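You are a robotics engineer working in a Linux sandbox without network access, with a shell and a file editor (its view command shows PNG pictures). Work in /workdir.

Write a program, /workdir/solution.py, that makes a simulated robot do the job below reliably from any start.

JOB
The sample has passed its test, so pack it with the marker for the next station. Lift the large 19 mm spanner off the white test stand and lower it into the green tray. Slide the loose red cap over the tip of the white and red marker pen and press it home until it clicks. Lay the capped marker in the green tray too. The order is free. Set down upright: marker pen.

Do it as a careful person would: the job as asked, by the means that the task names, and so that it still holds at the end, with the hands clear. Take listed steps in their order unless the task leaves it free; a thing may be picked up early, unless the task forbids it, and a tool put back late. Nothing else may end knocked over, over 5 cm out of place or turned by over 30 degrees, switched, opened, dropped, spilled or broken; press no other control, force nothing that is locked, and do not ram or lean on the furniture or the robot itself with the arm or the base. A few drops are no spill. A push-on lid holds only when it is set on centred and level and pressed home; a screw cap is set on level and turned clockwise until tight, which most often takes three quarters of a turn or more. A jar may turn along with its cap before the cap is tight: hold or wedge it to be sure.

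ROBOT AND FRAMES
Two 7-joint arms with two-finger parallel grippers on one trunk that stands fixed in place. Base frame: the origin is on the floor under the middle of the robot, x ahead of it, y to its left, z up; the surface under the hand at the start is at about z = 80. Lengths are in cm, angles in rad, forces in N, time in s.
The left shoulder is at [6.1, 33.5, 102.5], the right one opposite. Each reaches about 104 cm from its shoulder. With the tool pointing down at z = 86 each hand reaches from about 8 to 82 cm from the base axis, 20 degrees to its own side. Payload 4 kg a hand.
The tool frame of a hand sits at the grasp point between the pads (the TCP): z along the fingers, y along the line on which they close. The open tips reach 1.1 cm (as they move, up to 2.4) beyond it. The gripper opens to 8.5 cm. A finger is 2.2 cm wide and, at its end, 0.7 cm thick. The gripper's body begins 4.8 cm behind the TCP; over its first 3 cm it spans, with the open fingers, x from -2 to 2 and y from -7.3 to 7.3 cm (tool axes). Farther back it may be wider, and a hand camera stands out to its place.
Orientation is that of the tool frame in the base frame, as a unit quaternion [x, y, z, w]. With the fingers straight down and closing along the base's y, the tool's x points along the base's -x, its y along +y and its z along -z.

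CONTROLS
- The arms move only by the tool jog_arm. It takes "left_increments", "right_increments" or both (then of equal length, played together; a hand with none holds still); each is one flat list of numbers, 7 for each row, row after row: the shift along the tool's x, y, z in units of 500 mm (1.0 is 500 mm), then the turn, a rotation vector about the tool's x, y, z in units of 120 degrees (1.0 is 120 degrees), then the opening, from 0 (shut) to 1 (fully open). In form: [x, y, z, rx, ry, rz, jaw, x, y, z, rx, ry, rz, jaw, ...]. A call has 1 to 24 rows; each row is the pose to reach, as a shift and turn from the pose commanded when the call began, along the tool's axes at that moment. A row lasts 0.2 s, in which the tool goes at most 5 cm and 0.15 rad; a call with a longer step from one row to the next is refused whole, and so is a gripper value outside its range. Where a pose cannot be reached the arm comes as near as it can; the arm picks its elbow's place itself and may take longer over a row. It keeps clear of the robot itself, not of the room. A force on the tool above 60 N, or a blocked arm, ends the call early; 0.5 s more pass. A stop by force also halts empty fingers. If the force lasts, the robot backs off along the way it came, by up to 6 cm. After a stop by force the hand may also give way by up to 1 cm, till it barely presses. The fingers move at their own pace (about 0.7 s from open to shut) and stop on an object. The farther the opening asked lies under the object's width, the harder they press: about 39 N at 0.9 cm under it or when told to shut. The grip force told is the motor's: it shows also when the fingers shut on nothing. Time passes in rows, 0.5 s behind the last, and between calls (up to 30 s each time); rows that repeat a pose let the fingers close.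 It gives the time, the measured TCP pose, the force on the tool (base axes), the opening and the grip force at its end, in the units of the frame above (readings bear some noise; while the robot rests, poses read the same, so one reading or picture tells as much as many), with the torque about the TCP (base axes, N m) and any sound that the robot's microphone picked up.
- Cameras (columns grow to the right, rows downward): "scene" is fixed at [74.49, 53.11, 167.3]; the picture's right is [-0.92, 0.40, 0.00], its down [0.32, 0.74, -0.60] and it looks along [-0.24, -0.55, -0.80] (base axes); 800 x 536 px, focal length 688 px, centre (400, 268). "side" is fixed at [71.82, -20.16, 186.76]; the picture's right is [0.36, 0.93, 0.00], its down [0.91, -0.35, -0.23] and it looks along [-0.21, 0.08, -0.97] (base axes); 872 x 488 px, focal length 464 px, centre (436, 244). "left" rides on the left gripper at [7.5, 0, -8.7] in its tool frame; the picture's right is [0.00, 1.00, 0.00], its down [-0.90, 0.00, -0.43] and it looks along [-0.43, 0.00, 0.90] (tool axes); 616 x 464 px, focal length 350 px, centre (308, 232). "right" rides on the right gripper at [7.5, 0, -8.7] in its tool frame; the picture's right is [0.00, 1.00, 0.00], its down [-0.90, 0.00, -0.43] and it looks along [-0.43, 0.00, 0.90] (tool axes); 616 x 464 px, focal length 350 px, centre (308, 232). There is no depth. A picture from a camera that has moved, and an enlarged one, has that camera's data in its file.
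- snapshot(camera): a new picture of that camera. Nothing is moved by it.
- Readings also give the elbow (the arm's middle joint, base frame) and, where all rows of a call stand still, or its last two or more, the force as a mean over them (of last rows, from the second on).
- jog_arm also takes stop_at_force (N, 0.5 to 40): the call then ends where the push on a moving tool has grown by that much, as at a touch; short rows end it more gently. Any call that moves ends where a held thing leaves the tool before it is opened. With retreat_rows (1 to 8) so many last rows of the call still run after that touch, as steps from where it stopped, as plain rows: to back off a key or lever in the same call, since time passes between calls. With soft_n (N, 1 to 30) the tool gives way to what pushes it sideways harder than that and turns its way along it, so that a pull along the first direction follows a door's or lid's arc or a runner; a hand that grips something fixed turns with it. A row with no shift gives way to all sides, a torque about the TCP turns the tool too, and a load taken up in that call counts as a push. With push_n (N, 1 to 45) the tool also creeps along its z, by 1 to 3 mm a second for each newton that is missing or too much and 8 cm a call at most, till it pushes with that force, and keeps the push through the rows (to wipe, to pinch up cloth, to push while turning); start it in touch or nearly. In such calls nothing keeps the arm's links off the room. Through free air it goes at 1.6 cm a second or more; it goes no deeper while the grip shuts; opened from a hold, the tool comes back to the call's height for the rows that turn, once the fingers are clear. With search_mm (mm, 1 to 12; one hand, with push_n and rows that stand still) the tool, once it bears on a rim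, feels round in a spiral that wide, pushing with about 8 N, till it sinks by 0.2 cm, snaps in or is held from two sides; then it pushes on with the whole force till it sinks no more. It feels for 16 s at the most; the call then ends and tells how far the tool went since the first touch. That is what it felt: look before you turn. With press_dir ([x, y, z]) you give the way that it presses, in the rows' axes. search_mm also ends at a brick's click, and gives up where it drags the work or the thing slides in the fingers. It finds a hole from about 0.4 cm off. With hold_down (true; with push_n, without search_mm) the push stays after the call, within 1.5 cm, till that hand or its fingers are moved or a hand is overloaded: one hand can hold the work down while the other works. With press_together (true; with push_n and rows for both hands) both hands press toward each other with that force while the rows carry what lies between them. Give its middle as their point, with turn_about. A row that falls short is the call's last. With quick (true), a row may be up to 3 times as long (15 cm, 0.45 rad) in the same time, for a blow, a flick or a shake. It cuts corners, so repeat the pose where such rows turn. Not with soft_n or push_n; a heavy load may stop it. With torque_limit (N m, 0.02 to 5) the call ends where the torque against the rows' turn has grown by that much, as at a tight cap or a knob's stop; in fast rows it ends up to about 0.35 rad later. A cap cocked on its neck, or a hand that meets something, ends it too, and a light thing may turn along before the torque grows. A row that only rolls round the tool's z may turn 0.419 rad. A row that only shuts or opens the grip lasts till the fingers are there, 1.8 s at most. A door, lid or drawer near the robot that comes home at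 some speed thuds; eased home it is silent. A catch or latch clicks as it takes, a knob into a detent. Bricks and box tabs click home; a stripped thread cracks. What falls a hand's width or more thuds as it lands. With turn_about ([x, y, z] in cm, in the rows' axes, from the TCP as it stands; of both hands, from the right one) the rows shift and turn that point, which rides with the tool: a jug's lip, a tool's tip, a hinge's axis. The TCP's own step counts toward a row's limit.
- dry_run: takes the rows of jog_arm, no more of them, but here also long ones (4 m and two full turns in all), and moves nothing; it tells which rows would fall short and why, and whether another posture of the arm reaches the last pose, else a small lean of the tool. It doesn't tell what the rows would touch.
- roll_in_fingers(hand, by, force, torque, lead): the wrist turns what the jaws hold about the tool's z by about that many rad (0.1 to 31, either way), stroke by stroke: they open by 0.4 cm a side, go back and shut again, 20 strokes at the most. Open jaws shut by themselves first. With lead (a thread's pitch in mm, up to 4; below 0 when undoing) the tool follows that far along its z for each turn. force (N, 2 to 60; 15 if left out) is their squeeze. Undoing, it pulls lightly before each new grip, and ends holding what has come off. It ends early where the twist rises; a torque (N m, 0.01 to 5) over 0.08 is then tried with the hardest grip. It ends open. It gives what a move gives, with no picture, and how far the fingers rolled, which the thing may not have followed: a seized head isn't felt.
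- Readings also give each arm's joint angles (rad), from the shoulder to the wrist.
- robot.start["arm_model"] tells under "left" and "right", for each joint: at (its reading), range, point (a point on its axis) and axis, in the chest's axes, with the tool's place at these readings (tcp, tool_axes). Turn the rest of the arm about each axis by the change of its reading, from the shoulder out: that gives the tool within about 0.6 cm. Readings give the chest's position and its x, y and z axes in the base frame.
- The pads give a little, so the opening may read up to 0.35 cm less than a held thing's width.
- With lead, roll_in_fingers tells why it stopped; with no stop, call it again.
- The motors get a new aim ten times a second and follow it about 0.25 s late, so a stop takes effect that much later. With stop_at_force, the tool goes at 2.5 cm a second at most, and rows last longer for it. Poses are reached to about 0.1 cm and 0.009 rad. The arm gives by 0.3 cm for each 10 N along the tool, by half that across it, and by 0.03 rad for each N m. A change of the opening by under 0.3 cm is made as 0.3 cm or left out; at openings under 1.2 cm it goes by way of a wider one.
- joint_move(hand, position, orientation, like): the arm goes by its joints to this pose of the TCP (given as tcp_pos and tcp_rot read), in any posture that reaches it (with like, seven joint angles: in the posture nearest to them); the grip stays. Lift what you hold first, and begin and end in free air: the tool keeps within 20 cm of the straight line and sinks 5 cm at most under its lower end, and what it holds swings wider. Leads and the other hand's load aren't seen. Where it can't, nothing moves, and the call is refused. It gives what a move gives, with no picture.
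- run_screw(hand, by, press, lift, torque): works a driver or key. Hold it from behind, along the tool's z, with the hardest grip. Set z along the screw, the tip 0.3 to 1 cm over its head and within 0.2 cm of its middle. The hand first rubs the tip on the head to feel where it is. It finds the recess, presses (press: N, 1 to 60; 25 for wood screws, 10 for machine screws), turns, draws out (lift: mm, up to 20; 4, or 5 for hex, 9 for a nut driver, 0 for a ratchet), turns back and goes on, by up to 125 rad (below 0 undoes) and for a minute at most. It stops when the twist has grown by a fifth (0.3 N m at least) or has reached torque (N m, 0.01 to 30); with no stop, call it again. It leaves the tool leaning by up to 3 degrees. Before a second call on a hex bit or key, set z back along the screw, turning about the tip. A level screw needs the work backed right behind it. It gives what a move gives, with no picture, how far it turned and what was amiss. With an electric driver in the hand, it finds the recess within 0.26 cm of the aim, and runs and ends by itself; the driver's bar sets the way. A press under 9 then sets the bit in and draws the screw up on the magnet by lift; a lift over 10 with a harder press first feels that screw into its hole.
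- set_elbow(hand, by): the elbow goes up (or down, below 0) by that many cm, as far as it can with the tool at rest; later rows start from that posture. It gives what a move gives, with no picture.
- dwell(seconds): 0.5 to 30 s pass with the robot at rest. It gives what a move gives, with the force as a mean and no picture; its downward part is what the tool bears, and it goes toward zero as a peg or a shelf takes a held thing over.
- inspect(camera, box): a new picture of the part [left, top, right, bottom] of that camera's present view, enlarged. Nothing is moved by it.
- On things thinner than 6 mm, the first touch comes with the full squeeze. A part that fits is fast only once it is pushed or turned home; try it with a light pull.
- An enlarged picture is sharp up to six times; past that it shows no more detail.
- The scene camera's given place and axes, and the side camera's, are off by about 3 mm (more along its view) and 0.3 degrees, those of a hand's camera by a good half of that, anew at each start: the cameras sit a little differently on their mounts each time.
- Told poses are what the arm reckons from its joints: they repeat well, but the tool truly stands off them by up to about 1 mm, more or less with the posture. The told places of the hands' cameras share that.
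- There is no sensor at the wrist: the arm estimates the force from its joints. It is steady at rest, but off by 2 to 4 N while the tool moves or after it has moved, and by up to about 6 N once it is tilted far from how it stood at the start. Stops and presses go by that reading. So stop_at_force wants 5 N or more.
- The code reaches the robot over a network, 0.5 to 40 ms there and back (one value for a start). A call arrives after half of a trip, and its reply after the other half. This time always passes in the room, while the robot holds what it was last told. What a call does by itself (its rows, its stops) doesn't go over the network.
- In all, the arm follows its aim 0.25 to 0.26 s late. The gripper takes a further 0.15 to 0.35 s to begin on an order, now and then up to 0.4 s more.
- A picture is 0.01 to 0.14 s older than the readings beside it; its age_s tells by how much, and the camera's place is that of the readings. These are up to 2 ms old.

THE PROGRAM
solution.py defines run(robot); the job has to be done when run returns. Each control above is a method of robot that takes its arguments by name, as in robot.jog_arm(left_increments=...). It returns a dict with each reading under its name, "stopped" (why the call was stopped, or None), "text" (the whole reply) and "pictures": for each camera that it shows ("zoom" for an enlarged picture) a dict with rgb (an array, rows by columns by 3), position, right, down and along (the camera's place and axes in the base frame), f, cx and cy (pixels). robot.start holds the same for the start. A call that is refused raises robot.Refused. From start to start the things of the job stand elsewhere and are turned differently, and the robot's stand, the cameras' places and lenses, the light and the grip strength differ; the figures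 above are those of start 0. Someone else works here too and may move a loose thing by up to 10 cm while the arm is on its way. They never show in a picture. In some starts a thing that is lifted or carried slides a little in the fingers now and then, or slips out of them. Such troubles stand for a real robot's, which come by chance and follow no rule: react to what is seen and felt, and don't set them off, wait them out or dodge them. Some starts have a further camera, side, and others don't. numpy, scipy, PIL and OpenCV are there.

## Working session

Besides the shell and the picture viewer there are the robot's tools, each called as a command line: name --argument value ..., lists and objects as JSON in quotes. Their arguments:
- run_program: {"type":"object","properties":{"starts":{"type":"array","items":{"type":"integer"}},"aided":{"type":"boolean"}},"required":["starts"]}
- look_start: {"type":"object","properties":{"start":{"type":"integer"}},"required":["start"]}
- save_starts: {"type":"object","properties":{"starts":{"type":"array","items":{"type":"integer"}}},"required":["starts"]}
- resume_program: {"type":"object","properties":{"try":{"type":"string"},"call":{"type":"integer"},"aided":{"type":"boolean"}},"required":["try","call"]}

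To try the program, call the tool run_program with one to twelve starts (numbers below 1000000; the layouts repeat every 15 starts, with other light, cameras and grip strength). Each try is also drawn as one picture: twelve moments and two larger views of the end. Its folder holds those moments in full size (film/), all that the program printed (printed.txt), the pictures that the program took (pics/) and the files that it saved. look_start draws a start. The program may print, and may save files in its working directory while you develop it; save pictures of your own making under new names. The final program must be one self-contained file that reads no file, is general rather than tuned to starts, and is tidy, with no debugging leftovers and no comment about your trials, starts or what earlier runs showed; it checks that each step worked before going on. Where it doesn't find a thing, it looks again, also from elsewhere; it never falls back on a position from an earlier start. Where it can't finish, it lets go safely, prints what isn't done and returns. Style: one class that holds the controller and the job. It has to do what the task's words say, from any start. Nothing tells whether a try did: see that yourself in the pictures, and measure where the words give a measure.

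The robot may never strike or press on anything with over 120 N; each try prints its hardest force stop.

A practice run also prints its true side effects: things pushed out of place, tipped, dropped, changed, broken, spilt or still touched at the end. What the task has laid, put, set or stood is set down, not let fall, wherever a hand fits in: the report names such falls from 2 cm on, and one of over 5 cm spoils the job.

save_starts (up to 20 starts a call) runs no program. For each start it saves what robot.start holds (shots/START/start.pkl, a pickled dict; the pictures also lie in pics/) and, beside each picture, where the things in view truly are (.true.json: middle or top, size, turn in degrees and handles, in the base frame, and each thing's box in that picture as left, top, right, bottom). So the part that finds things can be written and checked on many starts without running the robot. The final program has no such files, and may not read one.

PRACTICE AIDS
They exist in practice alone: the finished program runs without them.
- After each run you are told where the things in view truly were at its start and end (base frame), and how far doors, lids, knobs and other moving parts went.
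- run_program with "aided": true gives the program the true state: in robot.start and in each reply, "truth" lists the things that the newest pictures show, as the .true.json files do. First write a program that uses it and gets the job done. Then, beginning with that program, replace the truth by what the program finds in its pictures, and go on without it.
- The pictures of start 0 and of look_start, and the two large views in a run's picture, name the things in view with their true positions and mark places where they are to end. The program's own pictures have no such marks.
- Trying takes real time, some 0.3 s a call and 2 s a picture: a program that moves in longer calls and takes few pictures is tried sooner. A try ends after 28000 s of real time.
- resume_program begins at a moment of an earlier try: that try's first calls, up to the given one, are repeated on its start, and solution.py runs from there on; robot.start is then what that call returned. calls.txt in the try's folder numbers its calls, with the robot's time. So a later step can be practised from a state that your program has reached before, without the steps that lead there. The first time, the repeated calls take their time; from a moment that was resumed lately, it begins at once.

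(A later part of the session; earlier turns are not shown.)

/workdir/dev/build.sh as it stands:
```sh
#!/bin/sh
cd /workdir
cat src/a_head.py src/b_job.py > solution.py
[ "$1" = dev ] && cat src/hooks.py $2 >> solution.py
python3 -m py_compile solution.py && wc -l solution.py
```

```bash
cd /workdir; head -c 29000 src/b_job.py
```

```text
class Packer:
    """The controller and the job. A step that doesn't work out raises RuntimeError."""

    def __init__(self, robot):
        self.robot = robot
        self.now = robot.start
        self.opening = {hand: min(self.now[hand + "_width"], OPEN) for hand in SIDE}
        self.shoulder = {
            hand: self.now["chest position"]
            + np.dot(self.now["arm_model"][hand]["point"][1], self.now["chest axes"]) for hand in SIDE}
        self.first_pictures = {name: prepared(p) for name, p in self.now["pictures"].items()}
        self.first_tools = {hand: self.tool(hand) for hand in SIDE}
        self.held = dict.fromkeys(SIDE)     # hand -> the name of what it holds
        self.grip = {}                      # hand -> that thing's pose in the tool's frame
        self.rests = {}                     # name -> pose, of the things whose place is known
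        self.lost = {}                      # name -> where it was last, of the others
        self.set_down = set()               # what was set down by hand, rather than let fall
        self.failed = []                    # tool poses that didn't work out
        self.capped = False
        self.clicked = False
        self.pad = None                     # the top of the test stand's pad
        self.bare = None                    # map of the bare bench
        self.front = None                   # x of its front edge
        self.field = None                   # distances to the things that stand on it

    # ---- Moving ----

    def tool(self, hand):
        turn = Rotation.from_quat(self.now[hand + "_tcp_rot"]).as_rotvec()
        return pose(self.now[hand + "_tcp_pos"], turn)

    def held_pose(self, hand):
        return self.tool(hand) @ self.grip[hand]

    def rows(self, hand, path):
        steps = inv(self.tool(hand)) @ np.array(path)
        turns = Rotation.from_matrix(steps[:, :3, :3]).as_rotvec() / np.radians(120)
        jaws = np.full((len(steps), 1), self.opening[hand] / OPEN)
        return {hand + "_increments": np.hstack([steps[:, :3, 3] / 50, turns, jaws]).ravel().tolist()}

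    def jog(self, hand, path, **options):
        """Play a path, a pose a row. Returns why it was stopped, if it was."""
        for first in range(0, len(path), 22):
            rows = path[first:first + 22]
            self.now = self.robot.jog_arm(**self.rows(hand, rows), **options)
            heard = "".join(self.now["text"].split("heard")[1:])
            self.clicked |= "snap" in heard or "click" in heard
            self.check_holds()
            if self.now["stopped"]:
                return self.now["stopped"]
            distance, angle = gap_between(self.tool(hand), rows[-1])
            if "out of reach" in self.now["text"] and (distance > 0.7 or angle > 3):
                return "out of reach"
        return None

    def check_holds(self):
        for hand, name in self.held.items():
            if name and self.now[hand + "_width"] < 0.8:
                self.held[hand] = None
                self.lost[name] = self.held_pose(hand)[:3, 3]
                raise RuntimeError(f"the {name} slipped out of the {hand} hand")

    def follow(self, hand, path):
        """Play a path; if it is stopped, come a little way back along it."""
        passed = np.vstack([[self.tool(hand)], path])
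        trouble = self.jog(hand, path)
        if trouble:
            reached = np.argmin(np.add(*gap_between(self.tool(hand), passed)))
            self.jog(hand, self.line(hand, self.tool(hand), passed[max(reached - 3, 0)], 1.2))
            raise RuntimeError(f"the {hand} arm didn't get there ({trouble})")

    def posture(self, hand, tools):
        """The arm's stretch and its wrist's bend and roll at these poses, with the elbow up."""
        arm = backed(tools, HAND)[..., :3, 3] - self.shoulder[hand]
        stretch, line = norm(arm, axis=-1, keepdims=True), unit(arm)
        cosine = np.clip((FOREARM ** 2 + stretch ** 2 - UPPER_ARM ** 2) / (2 * FOREARM * stretch), -1, 1)
        forearm = line * cosine - unit(Z - line * line[..., 2:]) * np.sqrt(1 - cosine ** 2)
        x, y, z = np.einsum("...ji,...j->i...", tools[..., :3, :3], forearm)
        return stretch[..., 0], np.arccos(np.clip(z, -1, 1)), abs(np.arctan2(y, x))

    def strain(self, hand, tools):
        """A cost that grows toward the limits of the arm."""
        stretch, bend, roll = self.posture(hand, tools)
        excess = [(stretch - 66) / 7, (40 - stretch) / 5, (bend - 1.75) / 0.3, (0.4 - bend) / 0.3,
                  (roll - 1.6) / 1.5]
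        beyond = (stretch > 71.8) | (bend > 2.0) | (roll > 2.85)
        return (np.maximum(excess, 0) ** 2).sum(axis=0) + BARRED * beyond

    def line(self, hand, start, end, pace):
        """Poses along a straight line; the hand rolls the way round that its wrist allows."""
        lean = swing(start[:3, 2], end[:3, 2])
        rest = inv(pose(turn=lean) @ start) @ end
        short = np.arctan2(rest[1, 0], rest[0, 0])
        paths = []
        for roll in (short, short - np.copysign(2 * np.pi, short)):
            turn = np.hypot(norm(lean), roll)
            count = max(norm(end[:3, 3] - start[:3, 3]) / pace, turn / min(pace / 20, 0.125))
            shares = np.linspace(0, 1, int(count) + 2)[1:, None]
            paths.append(pose(turn=shares * lean) @ start @ pose(turn=shares * roll * Z))
            paths[-1][:, :3, 3] = start[:3, 3] + shares * (end - start)[:3, 3]
            if abs(roll) < 0.3 or self.posture(hand, paths[-1])[2].max() < 2.85:
                return paths[-1]
        return paths[0]

    def move(self, hand, goal, pace=1.2):
        self.follow(hand, self.line(hand, self.tool(hand), goal, pace))

    def feel(self, hand, goal, pace=0.5):
        """Move straight toward the goal until something is touched. Returns the way left."""
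        for _ in range(3):
            start = self.tool(hand)
            if not self.jog(hand, self.line(hand, start, goal, pace), stop_at_force=6):
                return 0.0
            rest = gap_between(self.tool(hand), goal)[0]
            if rest < 1 or gap_between(start, self.tool(hand))[0] < 0.6:
                break
        return rest

    def set_opening(self, hand, opening):
        self.opening[hand] = opening
        self.jog(hand, [self.tool(hand)])

    # ---- Keeping clear ----

    def tray_depth(self, points):
        """How far inside the tray's inner walls points are, seen from above."""
        if "tray" not in self.rests:
            return np.full(points.shape[:-1], -99.0)
        local = carried(inv(self.rests["tray"]), points)
        return (TRAY[:2] - TRAY_WALL - abs(local[..., :2])).min(axis=-1)

    def room(self, points):
        """The distance from points to what stands fixed on the bench."""
        if self.field is None:
            return np.full(points.shape[:-1], 99.0)
        cells = np.moveaxis(points - (*AREA[0], BENCH + 0.5), -1, 0)
        room = ndimage.map_coordinates(self.field, cells, order=1, mode="nearest")
        return np.maximum(room, self.tray_depth(points) + 1)

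    def loose_balls(self, without=None):
        return [moved(thing, thing_balls(name))
                for name, thing in self.rests.items() if name in LYING and name != without]

    def balls(self, hand, opening=None):
        """The hand and what it holds as balls in the tool's frame."""
        balls = hand_balls(opening or max(self.opening[hand], self.now[hand + "_width"]))
        if self.held[hand]:
            balls = np.vstack([balls, moved(self.grip[hand], thing_balls(self.held[hand]))])
        return balls

    def crowding(self, hand, tools, opening=None, target=None, low=False, alone=False):
        """By how much the hand at each pose lacks its margin to the things round it.

        The target is not kept clear of, nor is the other arm if alone; low lets the hand
        come down to the bench.
        """
        balls = self.balls(hand, opening)
        points = carried(tools, balls[:, :3])
        height = points[..., 2] - BENCH
        wall = np.hypot(abs(self.tray_depth(points) + TRAY_WALL / 2) - TRAY_WALL / 2,
                        np.maximum(height - TRAY[2], 0))
        room = np.min([height + low * MARGIN, wall, self.room(points)], axis=0)
        others = self.loose_balls(target)
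        if self.pad is not None:
            others.append(STAND + (*self.pad, 0))
        if not alone:
            mate = OTHER[hand]
            wrist = backed(self.tool(mate), HAND)[:3, 3]
            others.append(moved(self.tool(mate), self.balls(mate)) + (0, 0, 0, 1))
            others.append(np.linspace((*wrist, 8), (*self.now[mate + "_elbow"], 8), 5))
        if others:
            others = np.vstack(others)
            gaps = cdist(points.reshape(-1, 3), others[:, :3]) - others[:, 3]
            room = np.minimum(room, gaps.min(axis=1).reshape(room.shape))
        return np.maximum(MARGIN - (room - balls[:, 3]).min(axis=-1), 0)

    def ways(self, hand, goal):
        """Paths up, over (straight or in a bow) and down to the goal."""
        start = self.tool(hand)
        pace = 2.0 if self.held[hand] else 3.2
        for height in min(start[2, 3], goal[2, 3]) + np.array([0, 2, 4, 6, 8, 11, 14, 18, 23]):
            first, last = (raised(end, max(height - end[2, 3], 0)) for end in (start, goal))
            up, over, down = (self.line(hand, a, b, pace)
                              for a, b in ((start, first), (first, last), (last, goal)))
            aside = np.outer(np.sin(np.linspace(0, np.pi, len(over) + 1)[1:]),
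                             np.cross((last - first)[:3, 3], Z))
            for bow in (0, 0.15, -0.15, 0.3, -0.3):
                yield np.vstack([up, pose(bow * aside) @ over, down])
            if not self.held[hand] and height in (start[2, 3], start[2, 3] + 8):
                home = self.home(hand)
                yield np.vstack([up, self.line(hand, first, home, pace), self.line(hand, home, goal, pace)])

    def home(self, hand):
        return pose((40, 28 * SIDE[hand], BENCH + 28)) @ turned(X, 180)

    def route(self, hand, goal, onward=(), careful=True):
        """The best path to the goal that the arm can follow; careful ones touch nothing."""
        ends = np.array([self.tool(hand), goal])
        at_ends = self.crowding(hand, ends)
        options = []
        for path in self.ways(hand, goal):
            places = path[:, :3, 3]
            crowding = self.crowding(hand, path)
            allowed = ((cdist(places, ends[:, :3, 3]) < 8) * at_ends).max(axis=1) + 0.2
            if careful and (crowding > np.maximum(allowed, MARGIN - 0.3)).any():
                continue
            cost = (3 * (crowding ** 2).sum() + 3 * (self.strain(hand, path) >= BARRED).sum()
                    + 0.03 * norm(np.diff(places, axis=0), axis=1).sum())
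            if self.held[hand]:
                # Keep a load low and over the bench, with room for it to sag.
                load = (path @ self.grip[hand])[:, :3, 3]
                cost += 0.1 * load[:, 2].max() + 0.05 * np.maximum(self.front + 8 - load[:, 0], 0).sum()
                if self.held[hand] == "spanner":
                    cost += 0.2 * (self.crowding(hand, raised(path, -4)) ** 2).sum()
            options.append((cost, path))
        options.sort(key=lambda option: option[0])
        for _, path in options[:2] + options[4:12:6]:
            picks = np.unique(np.linspace(0, len(path) - 1, 23).round().astype(int))
            if "short" not in self.robot.dry_run(**self.rows(hand, [*path[picks], *onward]))["text"]:
                return path
        return None

    def go(self, hand, goal):
        path = self.route(hand, goal)
        if path is None and not self.held[hand]:
            path = self.route(hand, goal, careful=False)
        if path is None:
            raise RuntimeError(f"the {hand} hand has no free way")
        self.follow(hand, path)

    def misgiving(self, tools):
        """A cost for being like poses that didn't work out."""
        gaps = [gap_between(failed, tools) for failed in self.failed]
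        return sum(4 * np.exp(-(distance / 2) ** 2 - (angle / 15) ** 2) for distance, angle in gaps)

    def approach(self, hand, tools, standoffs, costs, limit=25, **clearance):
        """Go to the standoff of the best of these poses. Returns its index, or None if none is good."""
        distance, angle = gap_between(self.tool(hand), standoffs)
        costs = (costs + self.strain(hand, tools) + self.strain(hand, standoffs) / 3
                 + self.misgiving(tools) + distance / 200 + angle / 400)
        best = np.argsort(costs)[:1500]
        for share, weight in ((0, 2), (0.3, 1), (0.6, 1), (1, 1)):
            passing = tools[best] + share * (standoffs[best] - tools[best])
            costs[best] += weight * self.crowding(hand, passing, low=True, **clearance) ** 2
        best = best[np.argsort(costs[best])]
        for index in best[[rank for rank in (0, 1, 4, 12, 30, 70) if rank < len(best)]]:
            path = self.route(hand, standoffs[index], [tools[index]]) if costs[index] < limit else None
            if path is not None:
                self.follow(hand, path)
                return index
        return None

    def make_way(self, hand, point):
        """Take a hand out of the way of the other one, which is to work at the point."""
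        if not self.held[hand]:
            self.park(hand)
        elif SIDE[hand] * (self.tool(hand)[1, 3] - point[1]) < 17:
            ahead, aside, up = np.array(list(product((7, 11, 15), (19, 23, 28), (6, 9, 13, 19)))).T
            tools = np.tile(self.tool(hand), (len(up), 1, 1))
            tools[:, :3, 3] = np.column_stack([self.front + ahead, point[1] + SIDE[hand] * aside, BENCH + up])
            self.approach(hand, tools, tools, up / 6 + abs(ahead - 12) / 8 + abs(aside - 23) / 8)

    # ---- Looking ----

    def camera(self, hand):
        """The present place and lens of a hand's camera."""
        first = self.first_pictures[hand]
        change = self.tool(hand) @ inv(self.first_tools[hand])
        return dict(first, position=carried(change, first["position"][None])[0],
                    axes=change[:3, :3] @ first["axes"])

    def snapshot(self, camera):
        return prepared(self.robot.snapshot(camera=camera)["pictures"][camera])

    def look(self, point, radius, hands=SIDE):
        """Pictures of the point's surroundings from each hand's camera that has it in view."""
        pictures = []
        for hand in hands:
            camera = self.camera(hand)
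            size = np.array(camera["rgb"].shape[1::-1])
            pixel = project(camera, point)
            if not ((pixel > 0) & (pixel < size)).all():
                continue
            half = radius * camera["f"] / norm(point - camera["position"])
            if half > size[1] / 2.5:
                pictures.append(self.snapshot(hand))
            else:
                box = np.clip([pixel - half, pixel + half], 0, size).astype(int).ravel().tolist()
                pictures.append(prepared(self.robot.inspect(camera=hand, box=box)["pictures"]["zoom"]))
        return pictures

    def aiming(self, hand, eye, target):
        """The tool's pose at which its camera looks from the eye at the target."""
        along = unit(np.subtract(target, eye))
        right = unit(np.cross(along, Z + unit((eye - self.shoulder[hand]) * (1, 1, 0))))
        first = self.first_pictures[hand]
        wanted, known = pose(eye), pose(first["position"])
        wanted[:3, :3] = np.column_stack([right, np.cross(along, right), along])
        known[:3, :3] = first["axes"]
        return wanted @ inv(known) @ self.first_tools[hand]

    def take_post(self, hand, eye, target):
        """Bring an empty hand's camera to a lookout given for the left side."""
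        mirror = (1, SIDE[hand], 1)
        goal = self.aiming(hand, np.multiply(eye, mirror), np.multiply((*target, BENCH), mirror))
        if gap_between(self.tool(hand), goal)[0] > 1:
            self.opening[hand] = OPEN
            self.go(hand, goal)

    def park(self, hand):
        if not self.held[hand]:
            self.take_post(hand, (40, 44, BENCH + 42), (60, 28))

    def watch(self, hand, point, distances=(33, 42, 52, 62), leans=(10, 22, 35, 50), sides=range(0, 360, 30)):
        """Point an empty hand's camera at the point, from as near and as steeply as it can."""
        distance, lean, side = np.array(list(product(distances, leans, sides))).T
        eyes = point + distance[:, None] * (turned(Z, side) @ turned(Y, lean))[:, :3, 2]
        tools = np.array([self.aiming(hand, eye, point) for eye in eyes])
        crossed = np.maximum(24 - SIDE[hand] * (eyes[:, 1] - self.tool(OTHER[hand])[1, 3]), 0)
        self.opening[hand] = OPEN
        return self.approach(hand, tools, tools, distance / 20 + lean / 40 + crossed / 3) is not None

    def sweep(self, posts):
        """Pictures from the empty hands at each of these lookouts and from their parking places."""
        pictures = []
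        for hand in SIDE:
            if not self.held[hand]:
                for eye, target in posts:
                    self.take_post(hand, eye, target)
                    pictures.append(self.snapshot(hand))
                self.park(hand)
                pictures.append(self.snapshot(hand))
        return pictures

    def ground(self, points):
        """The height of the highest known surface below each point."""
        level = BENCH + TRAY_FLOOR * (self.tray_depth(points) > 0)
        off = 0 if self.pad is None else norm((points - self.pad)[..., :2], axis=-1)
        for radius, top in ((12, PLATE_TOP), (PAD_RADIUS + 1.3, PAD_TOP)):
            level[(off < radius) & (points[..., 2] > top - 0.3)] = top
        return level

    def refined(self, name, guess, pictures):
        """The resting pose near a guess that fits the pictures best."""
        if name == "tray":
            return fit(name, guess, pictures, (2.5, 2.5, 0, 0, 0, 8), 2.0)
        if stands(guess):
            height = self.ground(guess[None, :3, 3] * (1, 1, 0))[0] - ROUND[name][0][0]
            return fit(name, raised(guess, height - guess[2, 3]), pictures, (0, 0.4, 0.4, 0, 0, 0))
        free = fit(name, guess, pictures, (0.4, 0.4, 0.5, 0, 2, 8 if name == "cap" else 3))
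        height = self.ground(free[None, :3, 3])[0] + LYING[name]
        level = pose((*free[:2, 3], height), np.arctan2(free[1, 0], free[0, 0]) * Z)
        level = fit(name, level, pictures, (0.4, 0.3, 0, 0, 0, 2), 0.3)
        scores = match(name, np.array([level, free]), pictures)
        above = moved(free, thing_balls(name))[:, 2] - height
        propped = name != "cap" and above.max() > 0.9 and above.min() > -0.6
        return free if propped and scores[1] > 1.25 * scores[0] else level

    def search(self, name, pictures, area=AREA):
        """Note where the pictures show the thing at rest. Returns whether they do."""
        known = self.rests.pop(name, None)
        if known is not None:
            self.lost[name] = known[:3, 3]
        if not pictures:
            return False
        poses = np.array(guesses(name, pictures, area)).reshape(-1, 4, 4)
        if name in ROUND and self.field is not None:
            places = poses[:, :3, 3] * (1, 1, 0) + (BENCH + 1) * Z
            on_bench = (places[:, 0] > self.front - 2) & (self.room(places) > 0)
            poses = poses[on_bench | (self.tray_depth(places) > 0)]
        starts = [] if known is None else [known]
        slack = 2.0 if name == "tray" else 0.35
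        scores = np.concatenate([[]] + [match(name, poses[i:i + 2000], pictures, slack)
                                        for i in range(0, len(poses), 2000)])
        for guess in poses[np.argsort(-scores)[:60]]:
            apart = [gap_between(guess, start) for start in starts]
            if len(starts) < 4 and all(distance > 1.5 or angle > 20 for distance, angle in apart):
                starts.append(guess)
        fits = np.array([self.refined(name, start, pictures) for start in starts]).reshape(-1, 4, 4)
        scores = [match(name, found[None], pictures, 0.5 if name == "tray" else 0.15)[0] for found in fits]
        if max(scores, default=0) < SEEN[name]:
            return False
        self.rests[name] = fits[np.argmax(np.greater(scores, 0.93 * max(scores)))]
        return True

    def look_for(self, name, pictures=None):
        """Search round the place where the thing was last. Returns whether it is there."""
        point = self.rests[name][:3, 3] if name in self.rests else self.lost[name]
        area = point[:2] + np.array([[-25], [25]])
        return self.search(name, pictures or self.look(point, 20), area)

    def find(self, name):
        """Make sure that the thing's place is known, looking from elsewhere if need be."""
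        if name in self.rests:
            return
        if name in self.lost:
            point = self.lost[name] = np.append(self.lost[name][:2], BENCH + 2)
            for hand in sorted(SIDE, key=lambda hand: -SIDE[hand] * point[1]):
                if not self.held[hand]:
                    if name != "tray":
                        self.make_way(OTHER[hand], point)
                    if self.watch(hand, point, (38, 46, 56)) and self.look_for(name):
                        return
        for posts in (POSTS[:1], POSTS[1:]):
            if self.search(name, self.sweep(posts)):
                return
        raise RuntimeError(f"the {name} is nowhere to be seen")

    def find_mouth(self, hand):
        """Look along the lying cap to tell its open end from its closed one."""
        cap = self.rests["cap"]
        heading = np.degrees(np.arctan2(cap[1, 0], cap[0, 0]))
        sides = heading + np.add.outer((0, 180), (0, -15, 15, -30, 30)).ravel()
        if not self.watch(hand, cap[:3, 3], (22, 28, 36, 46), (45, 55), sides):
            raise RuntimeError("the cap's ends can't be seen")
        pictures = self.look(cap[:3, 3], 6, [hand])
        if not self.look_for("cap", pictures):
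            raise RuntimeError("the cap isn't where it was")
        cap = self.rests["cap"]
        if not stands(cap):
            if (pictures[0]["position"] - cap[:3, 3]) @ cap[:3, 0] > 0:
                cap = cap @ turned(Z, 180)
            self.rests["cap"] = cap if hollowness(cap, pictures[0]) > 0.25 else cap @ turned(Z, 180)

    def slid(self, hand, pictures, up_to=np.inf):
        """The pose that the held thing has slid to between the pads, or None if it isn't seen."""
        name, guess = self.held[hand], self.held_pose(hand)
        fits = np.array([fit(name, guess, pictures, (size, 0.1, 0.6 * size, 0, 8 * size, 0.4), size / 2, up_to)
                         for size in (0.25, 0.7, 1.4)])
        scores = match(name, fits, pictures, 0.1, up_to)
        return fits[np.argmax(scores > 0.9 * scores.max())] if scores.max() > 0.7 * SEEN[name] else None

    def note_grip(self, hand, thing):
        """Note the held thing's pose, brought into the plane midway between the pads."""
        grip = inv(self.tool(hand)) @ thing
        grip[:3, :3] = pose(turn=swing(grip[:3, 0], unit(grip[:3, 0] * (1, 0, 1))))[:3, :3] @ grip[:3, :3]
        grip[1, 3] = 0
        if self.held[hand] in ROUND:
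            grip[:3, 1], grip[:3, 2] = Y, np.cross(grip[:3, 0], Y)
        self.grip[hand] = grip

    def look_in_hand(self, hand, pictures=None):
        """Measure the held thing's pose anew. Returns whether it is seen."""
        thing = self.slid(hand, pictures or [self.snapshot(hand)])
        if thing is not None:
            self.note_grip(hand, thing)
        return thing is not None

    def survey(self):
        """Find the things of the job and map what else stands on the bench."""
        pictures = [self.first_pictures[hand] for hand in SIDE] + self.sweep(POSTS[:1])
        for name in ("tray", "cap", "marker", "spanner"):
            if not self.search(name, pictures):
                self.attempt(self.find, name)
        spanner = self.rests.get("spanner")
        if spanner is not None and spanner[2, 3] > PLATE_TOP:
            self.pad = np.append(spanner[:2, 3] + BALANCE * spanner[:2, 0], PAD_TOP)
        self.map_bench(pictures + [self.snapshot(name) for name in self.first_pictures if name not in SIDE])

    def map_bench(self, pictures):
        """Carve away all the space through which the bare bench or the tray is seen."""
        cells = level_grid(1.0, BENCH)[:, :, 0]
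        small = np.vstack(self.loose_balls("spanner") or [(55, 0, BENCH)])[:, :2]
        off = cdist(cells.reshape(-1, 3)[:, :2], small).min(axis=1).reshape(cells.shape[:2])
        self.bare = off < 5
        for _ in range(2):
            masks = [bare_pixels(picture, cells[ndimage.binary_erosion(self.bare)]) for picture in pictures]
            self.bare = seen_through(pictures, masks, cells) | (off < 2.5)
        self.front = cells[np.argmax(self.bare.sum(axis=1) > 15), 0, 0]
        if "tray" in self.rests:
            masks = [mask | tray_pixels(picture, self.rests["tray"]) for picture, mask in zip(pictures, masks)]
        voxels = level_grid(1.0, BENCH + np.arange(CLUTTER) + 0.5)
        filled = np.cumprod(~seen_through(pictures, masks, voxels), axis=2).astype(bool)
        filled[~filled[:, :, 2] | (off < 2.5) | (cells[..., 0] < self.front + 2)] = False
        filled[self.tray_depth(cells) > -2] = False
        if self.pad is not None:
            by_spanner = (abs(carried(inv(self.rests["spanner"]), cells)[..., :2]) < (17, 8)).all(axis=-1)
            filled[by_spanner, int(PLATE_TOP - BENCH - 1):] = False
        self.bare = ndimage.binary_closing(self.bare, iterations=2) & ~filled[:, :, 0]
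        self.bare |= (self.tray_depth(cells) > -2) & (cells[..., 0] >= self.front)
        self.field = ndimage.distance_transform_edt(~np.pad(filled, ((0, 0), (0, 0), (0, 15)))) - 0.5

    def open_bench(self):
        """A map of how far each place on the bench is from its edge and from anything on it."""
        cells = level_grid(1.0, BENCH)[:, :, 0]
        free = self.bare & (self.tray_depth(cells) < -1)
        for balls in self.loose_balls():
            free &= (cdist(cells.reshape(-1, 3)[:, :2], balls[:, :2]).min(axis=1) > 1.5).reshape(free.shape)
        return cells, ndimage.distance_transform_edt(free)

    # ---- Picking up and setting down ----

    def grasps(self, name):
        """Tool poses from which the resting thing can be gripped, and what speaks against each."""
        thing = self.rests[name]
        down = turned(X, 180)
        if stands(thing):
            heading, lean = np.array(list(product(range(0, 360, 15), range(-45, 46, 5)))).T
            tools = thing @ pose((ROUND[name][-1][1] - 1.3, 0, 0)) @ turned(Y, 90) @ turned(Z, heading)
            return backed(tools @ turned(Y, lean) @ down, 1.1), ((lean - 15) / 16) ** 2
        stations, best_station, best_lean, heading_costs = LYING_GRASPS[name]
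        station, flipped, lean, roll = np.array(list(product(
            stations, (0, 1), range(-45, 46, 5), range(-32, 33, 8)))).T
        tools = (thing @ pose(np.outer(station, X)) @ turned(X, roll) @ turned(Y, lean)
                 @ turned(Z, 180 * flipped) @ down)
        # The tips go as far past the thing's axis as the ground below allows.
        headroom = np.minimum(tools[:, 2, 3] - self.ground(tools[:, :3, 3]), 1.7) - 0.1
        tilt = abs(tools[:, 2, :3])
        past = np.minimum((headroom - 1.1 * tilt[:, 0] - 1.6 * tilt[:, 1]) / tilt[:, 2], 1.2)
        bite = past + 0.55 * np.tan(np.radians(abs(lean)))
        costs = (((station - best_station) / 3) ** 2 + ((lean - best_lean) / 22) ** 2 + (roll / 16) ** 2
                 + (np.maximum(0.6 - bite, 0) / 0.3) ** 2 + np.take(heading_costs, flipped.astype(int)))
        return tools @ pose(np.outer(past - finger_tip(1.7), Z)), costs

    def close_in(self, hand, name, grasp):
        """Follow the thing with the camera down to just over it. Returns the grasp, or None if it moved."""
        for standoff in (STANDOFF, 4.5):
            if standoff < STANDOFF:
                self.opening[hand] = 4.0
                self.move(hand, backed(grasp, standoff))
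            before = self.rests[name]
            if not self.look_for(name, self.look(before[:3, 3], 20, [hand])):
                return None
            distance, angle = gap_between(before, self.rests[name])
            if distance > 1.2 or angle > 8:
                return None
            grasp = self.rests[name] @ inv(before) @ grasp
        return grasp

    def pick(self, hand, name, limit=25):
        """Lift a thing. Returns False if this hand has no good way to grip it."""
        if self.held[hand] and not self.put(hand, False):
            raise RuntimeError(f"the {hand} hand isn't free")
        for _ in range(5):
            self.find(name)
            self.make_way(OTHER[hand], self.rests[name][:3, 3])
            if name == "cap" and hand == "left" and not stands(self.rests[name]):
                self.fin
```

```bash
cd /workdir; tail -c +29001 src/b_job.py
```

```text
d_mouth(hand)
            tools, costs = self.grasps(name)
            self.opening[hand] = 6.5
            index = self.approach(hand, tools, backed(tools, STANDOFF), costs, limit, opening=4.0, target=name)
            if index is None:
                return False
            grasp = self.close_in(hand, name, tools[index])
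            if grasp is not None:
                break
            self.move(hand, backed(tools[index], STANDOFF))
        else:
            raise RuntimeError(f"the {name} isn't found at rest")
        thing = self.rests.pop(name)
        self.lost[name] = thing[:3, 3]
        self.set_down.discard(name)
        self.failed.append(grasp)
        self.move(hand, backed(grasp, 4.5))
        rest = self.feel(hand, grasp)
        if rest > 0.7:
            raise RuntimeError(f"the fingers met something on their way to the {name}")
        self.move(hand, backed(grasp, rest + 0.15 * (rest > 0)))
        self.set_opening(hand, 0.0)
        if not 1.0 < self.now[hand + "_width"] < 2.3:
            self.set_opening(hand, 4.0)
            raise RuntimeError(f"the {hand} hand didn't get hold of the {name}")
        self.failed.pop()
        self.held[hand] = name
        self.note_grip(hand, thing)
        self.move(hand, raised(self.tool(hand), 2.5), 0.6)
        return True

    def let_go(self, hand, way=6):
        self.held[hand] = None
        self.set_opening(hand, 4.0)
        self.move(hand, backed(self.tool(hand), way))

    def bench_spots(self, hand):
        """Poses for the held thing on the open bench within reach of both hands, with costs."""
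        name = self.held[hand]
        cells, free = self.open_bench()
        places = cells[::2, ::2][free[::2, ::2] > 2.5]
        along_fingers = -self.grip[hand][2, 0]
        if name in ("cap", "pen") and along_fingers > (0.8 if name == "cap" else 0.3):
            rest = pose((0, 0, -ROUND[name][0][0])) @ turned(Y, -90)
        else:
            rest = pose((0, 0, LYING[name])) @ self.tool_up(hand)
        spots = (pose(places)[:, None] @ turned(Z, np.arange(0, 360, 15)) @ rest).reshape(-1, 4, 4)
        under = carried(spots, thing_balls(name)[:, :3])[..., :2] - AREA[0]
        room = ndimage.map_coordinates(free, np.moveaxis(under, -1, 0), order=1).min(axis=1)
        far = [np.maximum(norm((spots[:, :3, 3] - shoulder)[:, :2], axis=1) - 63, 0) / 4
               for shoulder in self.shoulder.values()]
        return spots, np.maximum(6 - room, 0) ** 2 / 8 + BARRED * (room < 1) + np.square(far).sum(axis=0)

    def tool_up(self, hand):
        """The roll about the lying thing's axis that keeps the hand that holds it on top."""
        return turned(X, 180 * (self.grip[hand][2, 2] > 0))

    def near(self, name, points, distance):
        """By how much each set of points comes nearer than that to a thing, seen from above."""
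        if name not in self.rests:
            return 0
        balls = moved(self.rests[name], thing_balls(name))
        gaps = norm(points[..., None, :2] - balls[:, :2], axis=-1) - balls[:, 3]
        return np.maximum(distance - gaps.min(axis=(-2, -1)), 0)

    def tray_spots(self, hand):
        """Poses in the tray, with costs: the pen upright in a corner, the spanner across it."""
        floor = raised(self.rests["tray"], TRAY_FLOOR)
        if self.held[hand] == "pen":
            corners = np.array(list(product((-1, 1), (-1, 1), [0]))) * (TRAY - 3.8)
            spots = floor @ pose(corners)[:, None] @ turned(Z, np.arange(0, 360, 15)) @ turned(Y, -90)
            spots = raised(spots.reshape(-1, 4, 4), -ROUND["pen"][0][0])
            overhang = np.maximum(self.front + 2 - spots[:, 0, 3], 0)
            aside = (spots[:, 1, 3] - floor[1, 3]) / 30
            return spots, 1 - aside + 2 * overhang + self.near("spanner", spots[:, None, :3, 3], 4) ** 2
        spots = floor @ turned(Z, np.arange(0, 360, 2)) @ pose((-0.2, 0, LYING["spanner"]))
        points = carried(spots, OUTLINES["spanner"][0])
        room = self.tray_depth(points).min(axis=1)
        return spots, 6 * (room.max() - room) + BARRED * (room < 0.8) + self.near("pen", points, 5) ** 2

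    def put(self, hand, in_tray, limit=25):
        """Set the held thing down. Returns False if this hand can't reach a good place for it."""
        name, mate = self.held[hand], OTHER[hand]
        hover = TRAY[2] + 2.5 if in_tray else 3.5
        for looks in range(4):
            if in_tray:
                self.find("tray")
            before = self.tool(hand)
            spots, costs = self.tray_spots(hand) if in_tray else self.bench_spots(hand)
            tools = spots @ inv(self.grip[hand])
            index = self.approach(hand, tools, raised(tools, hover), costs + 1 + tools[:, 2, 2], limit + looks)
            if index is None:
                return False
            if looks and gap_between(before, self.tool(hand))[0] < 2.5:
                break
            if in_tray and not self.held[mate]:
                self.watch(mate, self.rests["tray"][:3, 3] + 4 * Z)
            pictures = self.look(self.held_pose(hand)[:3, 3], 26 if in_tray else 17)
            if name != "cap":
                self.look_in_hand(hand, pictures)
            if in_tray:
                self.look_for("tray", pictures)
        # Fingers that reach past the thing touch down before it does.
        balls = moved(tools[index], self.balls(hand))
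        goal = raised(tools[index], BENCH + in_tray * TRAY_FLOOR - (balls[:, 2] - balls[:, 3]).min())
        if self.feel(hand, raised(goal, 1.5)) > 0.3 or self.feel(hand, raised(goal, -2), 0.15) > 3.2:
            self.failed.append(tools[index])
            self.move(hand, raised(goal, hover))
            raise RuntimeError(f"the {name} met something on its way down")
        if not stands(spots[index]):
            self.move(hand, raised(self.tool(hand), 0.2))
        self.rests[name] = spots[index]
        self.set_down.add(name)
        self.let_go(hand, STANDOFF if in_tray else 6)
        if in_tray:
            self.look_for(name)
        return True

    def fetch(self, hand, name):
        """Get a thing into a hand; the other hand brings it nearer if need be."""
        mate = OTHER[hand]
        if self.held[hand] == name or self.held[mate] != name and self.pick(hand, name):
            return
        brought = (self.held[mate] == name or self.pick(mate, name)) and self.put(mate, False)
        if not (brought and self.pick(hand, name)):
            raise RuntimeError(f"the {name} is out of reach")

    # ---- Capping ----

    def meeting(self):
        """A pose for the marker low over the open bench, and the cap's roll about it."""
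        cells, free = self.open_bench()
        worth = np.minimum(free, 11) - 0.15 * norm(cells[..., :2] - (55, 0), axis=-1)
        places = []
        for _ in range(4):
            best = np.unravel_index(worth.argmax(), worth.shape)
            places.append((cells[best], worth[best]))
            worth[norm(cells - cells[best], axis=-1) < 5] = -BARRED
        rolls = turned(X, np.arange(0, 360, 15))
        marker_tool, cap_tool = inv(self.grip["right"]), pose((CAP_HOME, 0, 0)) @ inv(self.grip["left"])
        # Cameras at right angles see the joint best, and the hands must not meet.
        right = moved(marker_tool, hand_balls(4.0))
        lefts = [moved(tool, hand_balls(1.8)) for tool in rolls @ cap_tool]
        gaps = np.array([(cdist(right[:, :3], left[:, :3]) - right[:, 3:] - left[:, 3]).min() for left in lefts])
        pairs = 6 * rolls[:, 1, 1] ** 2 + 3 * np.maximum(2 - gaps, 0) ** 2
        steps = np.arange(len(rolls))
        options = []
        for (place, worth), height, heading, rise in product(places, (5, 7, 10, 14), range(30, 151, 30),
                                                             (0, 20, 35, 50)):
            markers = pose(place + height * Z) @ turned(Z, heading) @ turned(Y, -rise) @ pose(-3 * X) @ rolls
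            costs = {}
            for hand, tools in (("right", markers @ marker_tool), ("left", markers @ cap_tool)):
                crossed = np.maximum(18 - SIDE[hand] * (backed(tools, HAND)[:, 1, 3] - place[1]), 0) / 8
                costs[hand] = (self.strain(hand, tools) + (1 + tools[:, 2, 2]) ** 2 + crossed ** 2
                               + 3 * self.crowding(hand, tools, alone=True) ** 2 + self.misgiving(tools))
            total = costs["right"][:, None] + costs["left"][(steps[:, None] + steps) % len(rolls)] + pairs
            roll, apart = np.unravel_index(total.argmin(), total.shape)
            fall = height + 6 * np.sin(np.radians(rise))
            options.append((total.min() + fall / 6 - worth / 3, markers[roll], rolls[apart]))
        return min(options, key=lambda option: option[0])[1:]

    def cap_goal(self, roll, along):
        """The left tool's pose that puts the cap on the marker's axis, so far along it."""
        return self.held_pose("right") @ roll @ pose((along, 0, 0)) @ inv(self.grip["left"])

    def cap_on_marker(self):
        """The cap's pose in the marker's frame."""
        return inv(self.held_pose("right")) @ self.held_pose("left")

    def sight_joint(self):
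        """Let each hand's camera measure, against its own part, how the other part sits in its pads."""
        span = {"left": CAP_FRONT, "right": np.inf}
        for hand in ("right", "left"):
            mate, pictures = OTHER[hand], [self.snapshot(hand)]
            own, other = self.held_pose(hand), self.held_pose(mate)
            found = fit(self.held[hand], own, pictures, (0.4, 0.2, 0, 0, 0, 0), 0.25, span[hand])
            along, aside, _ = (inv(own) @ found)[:3, 3]
            seen = self.slid(mate, pictures, span[mate])
            if seen is None:
                return False
            seen = pose(-aside * own[:3, 1]) @ seen
            if hand == "right":
                self.note_grip(hand, own @ pose(along * X))
            else:
                seen = seen @ pose((inv(seen) @ other)[0, 3] * X)
            self.note_grip(mate, seen)
        return True

    def align(self, roll):
        """Bring the cap's mouth just before the nib, on the marker's axis. Returns whether it is there."""
        for gap in (2.2, 1.3, 1.3, 1.3, 1.3, 1.3):
            self.move("left", self.cap_goal(roll, CAP_AT_NIB + gap))
            if self.sight_joint():
                cap = self.cap_on_marker()
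                offset = norm((cap[:3, 3] + ROUND["cap"][0][0] * cap[:3, 0])[1:])
                if gap < 2 and offset < 0.15 and norm(cap[1:3, 0]) < np.radians(3):
                    self.move("left", self.cap_goal(roll, CAP_AT_NIB + 0.5))
                    return True
        return False

    def cap_marker(self):
        marker, roll = self.meeting()
        self.make_way("left", marker[:3, 3] - 8 * Y)
        self.failed.append(marker @ inv(self.grip["right"]))
        self.go("right", self.failed[-1])
        self.look_in_hand("right")
        self.go("left", self.cap_goal(roll, CAP_AT_NIB + 4))
        self.clicked = False
        for tries in range(4):
            if not self.align(roll) and tries < 2:
                continue
            self.feel("left", self.cap_goal(roll, CAP_HOME - 0.3), 0.25)
            push = dict(push_n=18 + 4 * tries, press_dir=(-self.grip["left"][:3, 0]).tolist())
            short = self.cap_on_marker()[0, 3] - CAP_HOME
            if short < 1:
                self.jog("left", [self.tool("left")] * 10, **push)
            elif tries and short < 2.5:
                self.jog("left", [self.tool("left")] * 10, search_mm=3, **push)
            if self.clicked:
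                break
            self.move("left", self.cap_goal(roll, CAP_AT_NIB + 3))
            self.look_in_hand("right")
        else:
            self.put("left", False)
            raise RuntimeError("the cap doesn't click home")
        self.capped = True
        self.held["left"] = "pen"
        self.grip["left"] = self.grip["left"] @ pose((-CAP_HOME, 0, 0))
        self.let_go("right")
        self.look_in_hand("left")
        self.park("right")

    # ---- The job ----

    def packed(self, name):
        if name not in self.set_down or name not in self.rests:
            return False
        thing = self.rests[name]
        points = carried(thing, thing_balls(name)[:, :3])
        settled = stands(thing) if name == "pen" else points[:, 2].max() < BENCH + 2.5
        return settled and self.tray_depth(points).min() > -0.3

    def pack_pen(self):
        if not self.capped:
            self.fetch("left", "cap")
            self.fetch("right", "marker")
            self.fetch("left", "cap")
            if all(self.held.values()):
                self.cap_marker()
        if self.capped:
            self.fetch("left", "pen")
            if not (self.put("left", True) or self.put("left", False)):
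                raise RuntimeError("there is no place for the marker")

    def pack_spanner(self):
        if "spanner" not in self.held.values():
            self.find("spanner")
            on_stand = self.rests["spanner"][2, 3] > PLATE_TOP
            if not (self.pick("left", "spanner", 5 if on_stand else 25) or self.pick("right", "spanner")
                    or self.pick("left", "spanner")):
                raise RuntimeError("the spanner is out of reach")
        hand = "left" if self.held["left"] == "spanner" else "right"
        if not (self.put(hand, True, 25 if hand == "left" else 6) or self.put(hand, False)):
            raise RuntimeError("there is no place for the spanner")

    def check_tray(self):
        """See where the tray, the pen and the spanner are now."""
        self.find("tray")
        self.park("right")
        middle = self.rests["tray"][:3, 3] + 4 * Z
        if not self.held["left"]:
            self.watch("left", middle, (42, 52))
        pictures = self.look(middle, 22)
        for name in ("tray", "pen", "spanner"):
            if name in self.rests and not self.look_for(name, pictures):
                self.find(name)

    def attempt(self, step, *arguments):
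        """Do a step; if it fails, tell why and draw the empty hands back."""
        try:
            step(*arguments)
        except (RuntimeError, self.robot.Refused) as trouble:
            print(f"Setback: {trouble}.")
            if step != self.draw_back:
                self.attempt(self.draw_back)

    def draw_back(self):
        for hand in SIDE:
            if not self.held[hand] and self.tool(hand)[2, 3] < BENCH + 8:
                self.move(hand, backed(self.tool(hand), 6))

    def empty_hands(self):
        for hand in SIDE:
            for _ in range(3):
                if self.held[hand]:
                    self.attempt(self.put, hand, False)

    def work(self):
        self.survey()
        for _ in range(3):
            for name, step in (("pen", self.pack_pen), ("spanner", self.pack_spanner)):
                for _ in range(6):
                    if not self.packed(name):
                        self.attempt(step)
                self.empty_hands()
            self.attempt(self.check_tray)
            if self.packed("pen") and self.packed("spanner"):
                break
        for hand in SIDE:
            self.attempt(self.park, hand)
        undone = [text for text, done in (("the cap is not on the marker", self.capped),
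                                          ("the marker does not stand in the tray", self.packed("pen")),
                                          ("the spanner does not lie in the tray", self.packed("spanner")))
                  if not done]
        print("Not done: " + "; ".join(undone) + "." if undone else "Done.")


def run(robot):
    Packer(robot).work()
```

```bash
cd /workdir; dev/build.sh dev
```

```text
1293 solution.py
```

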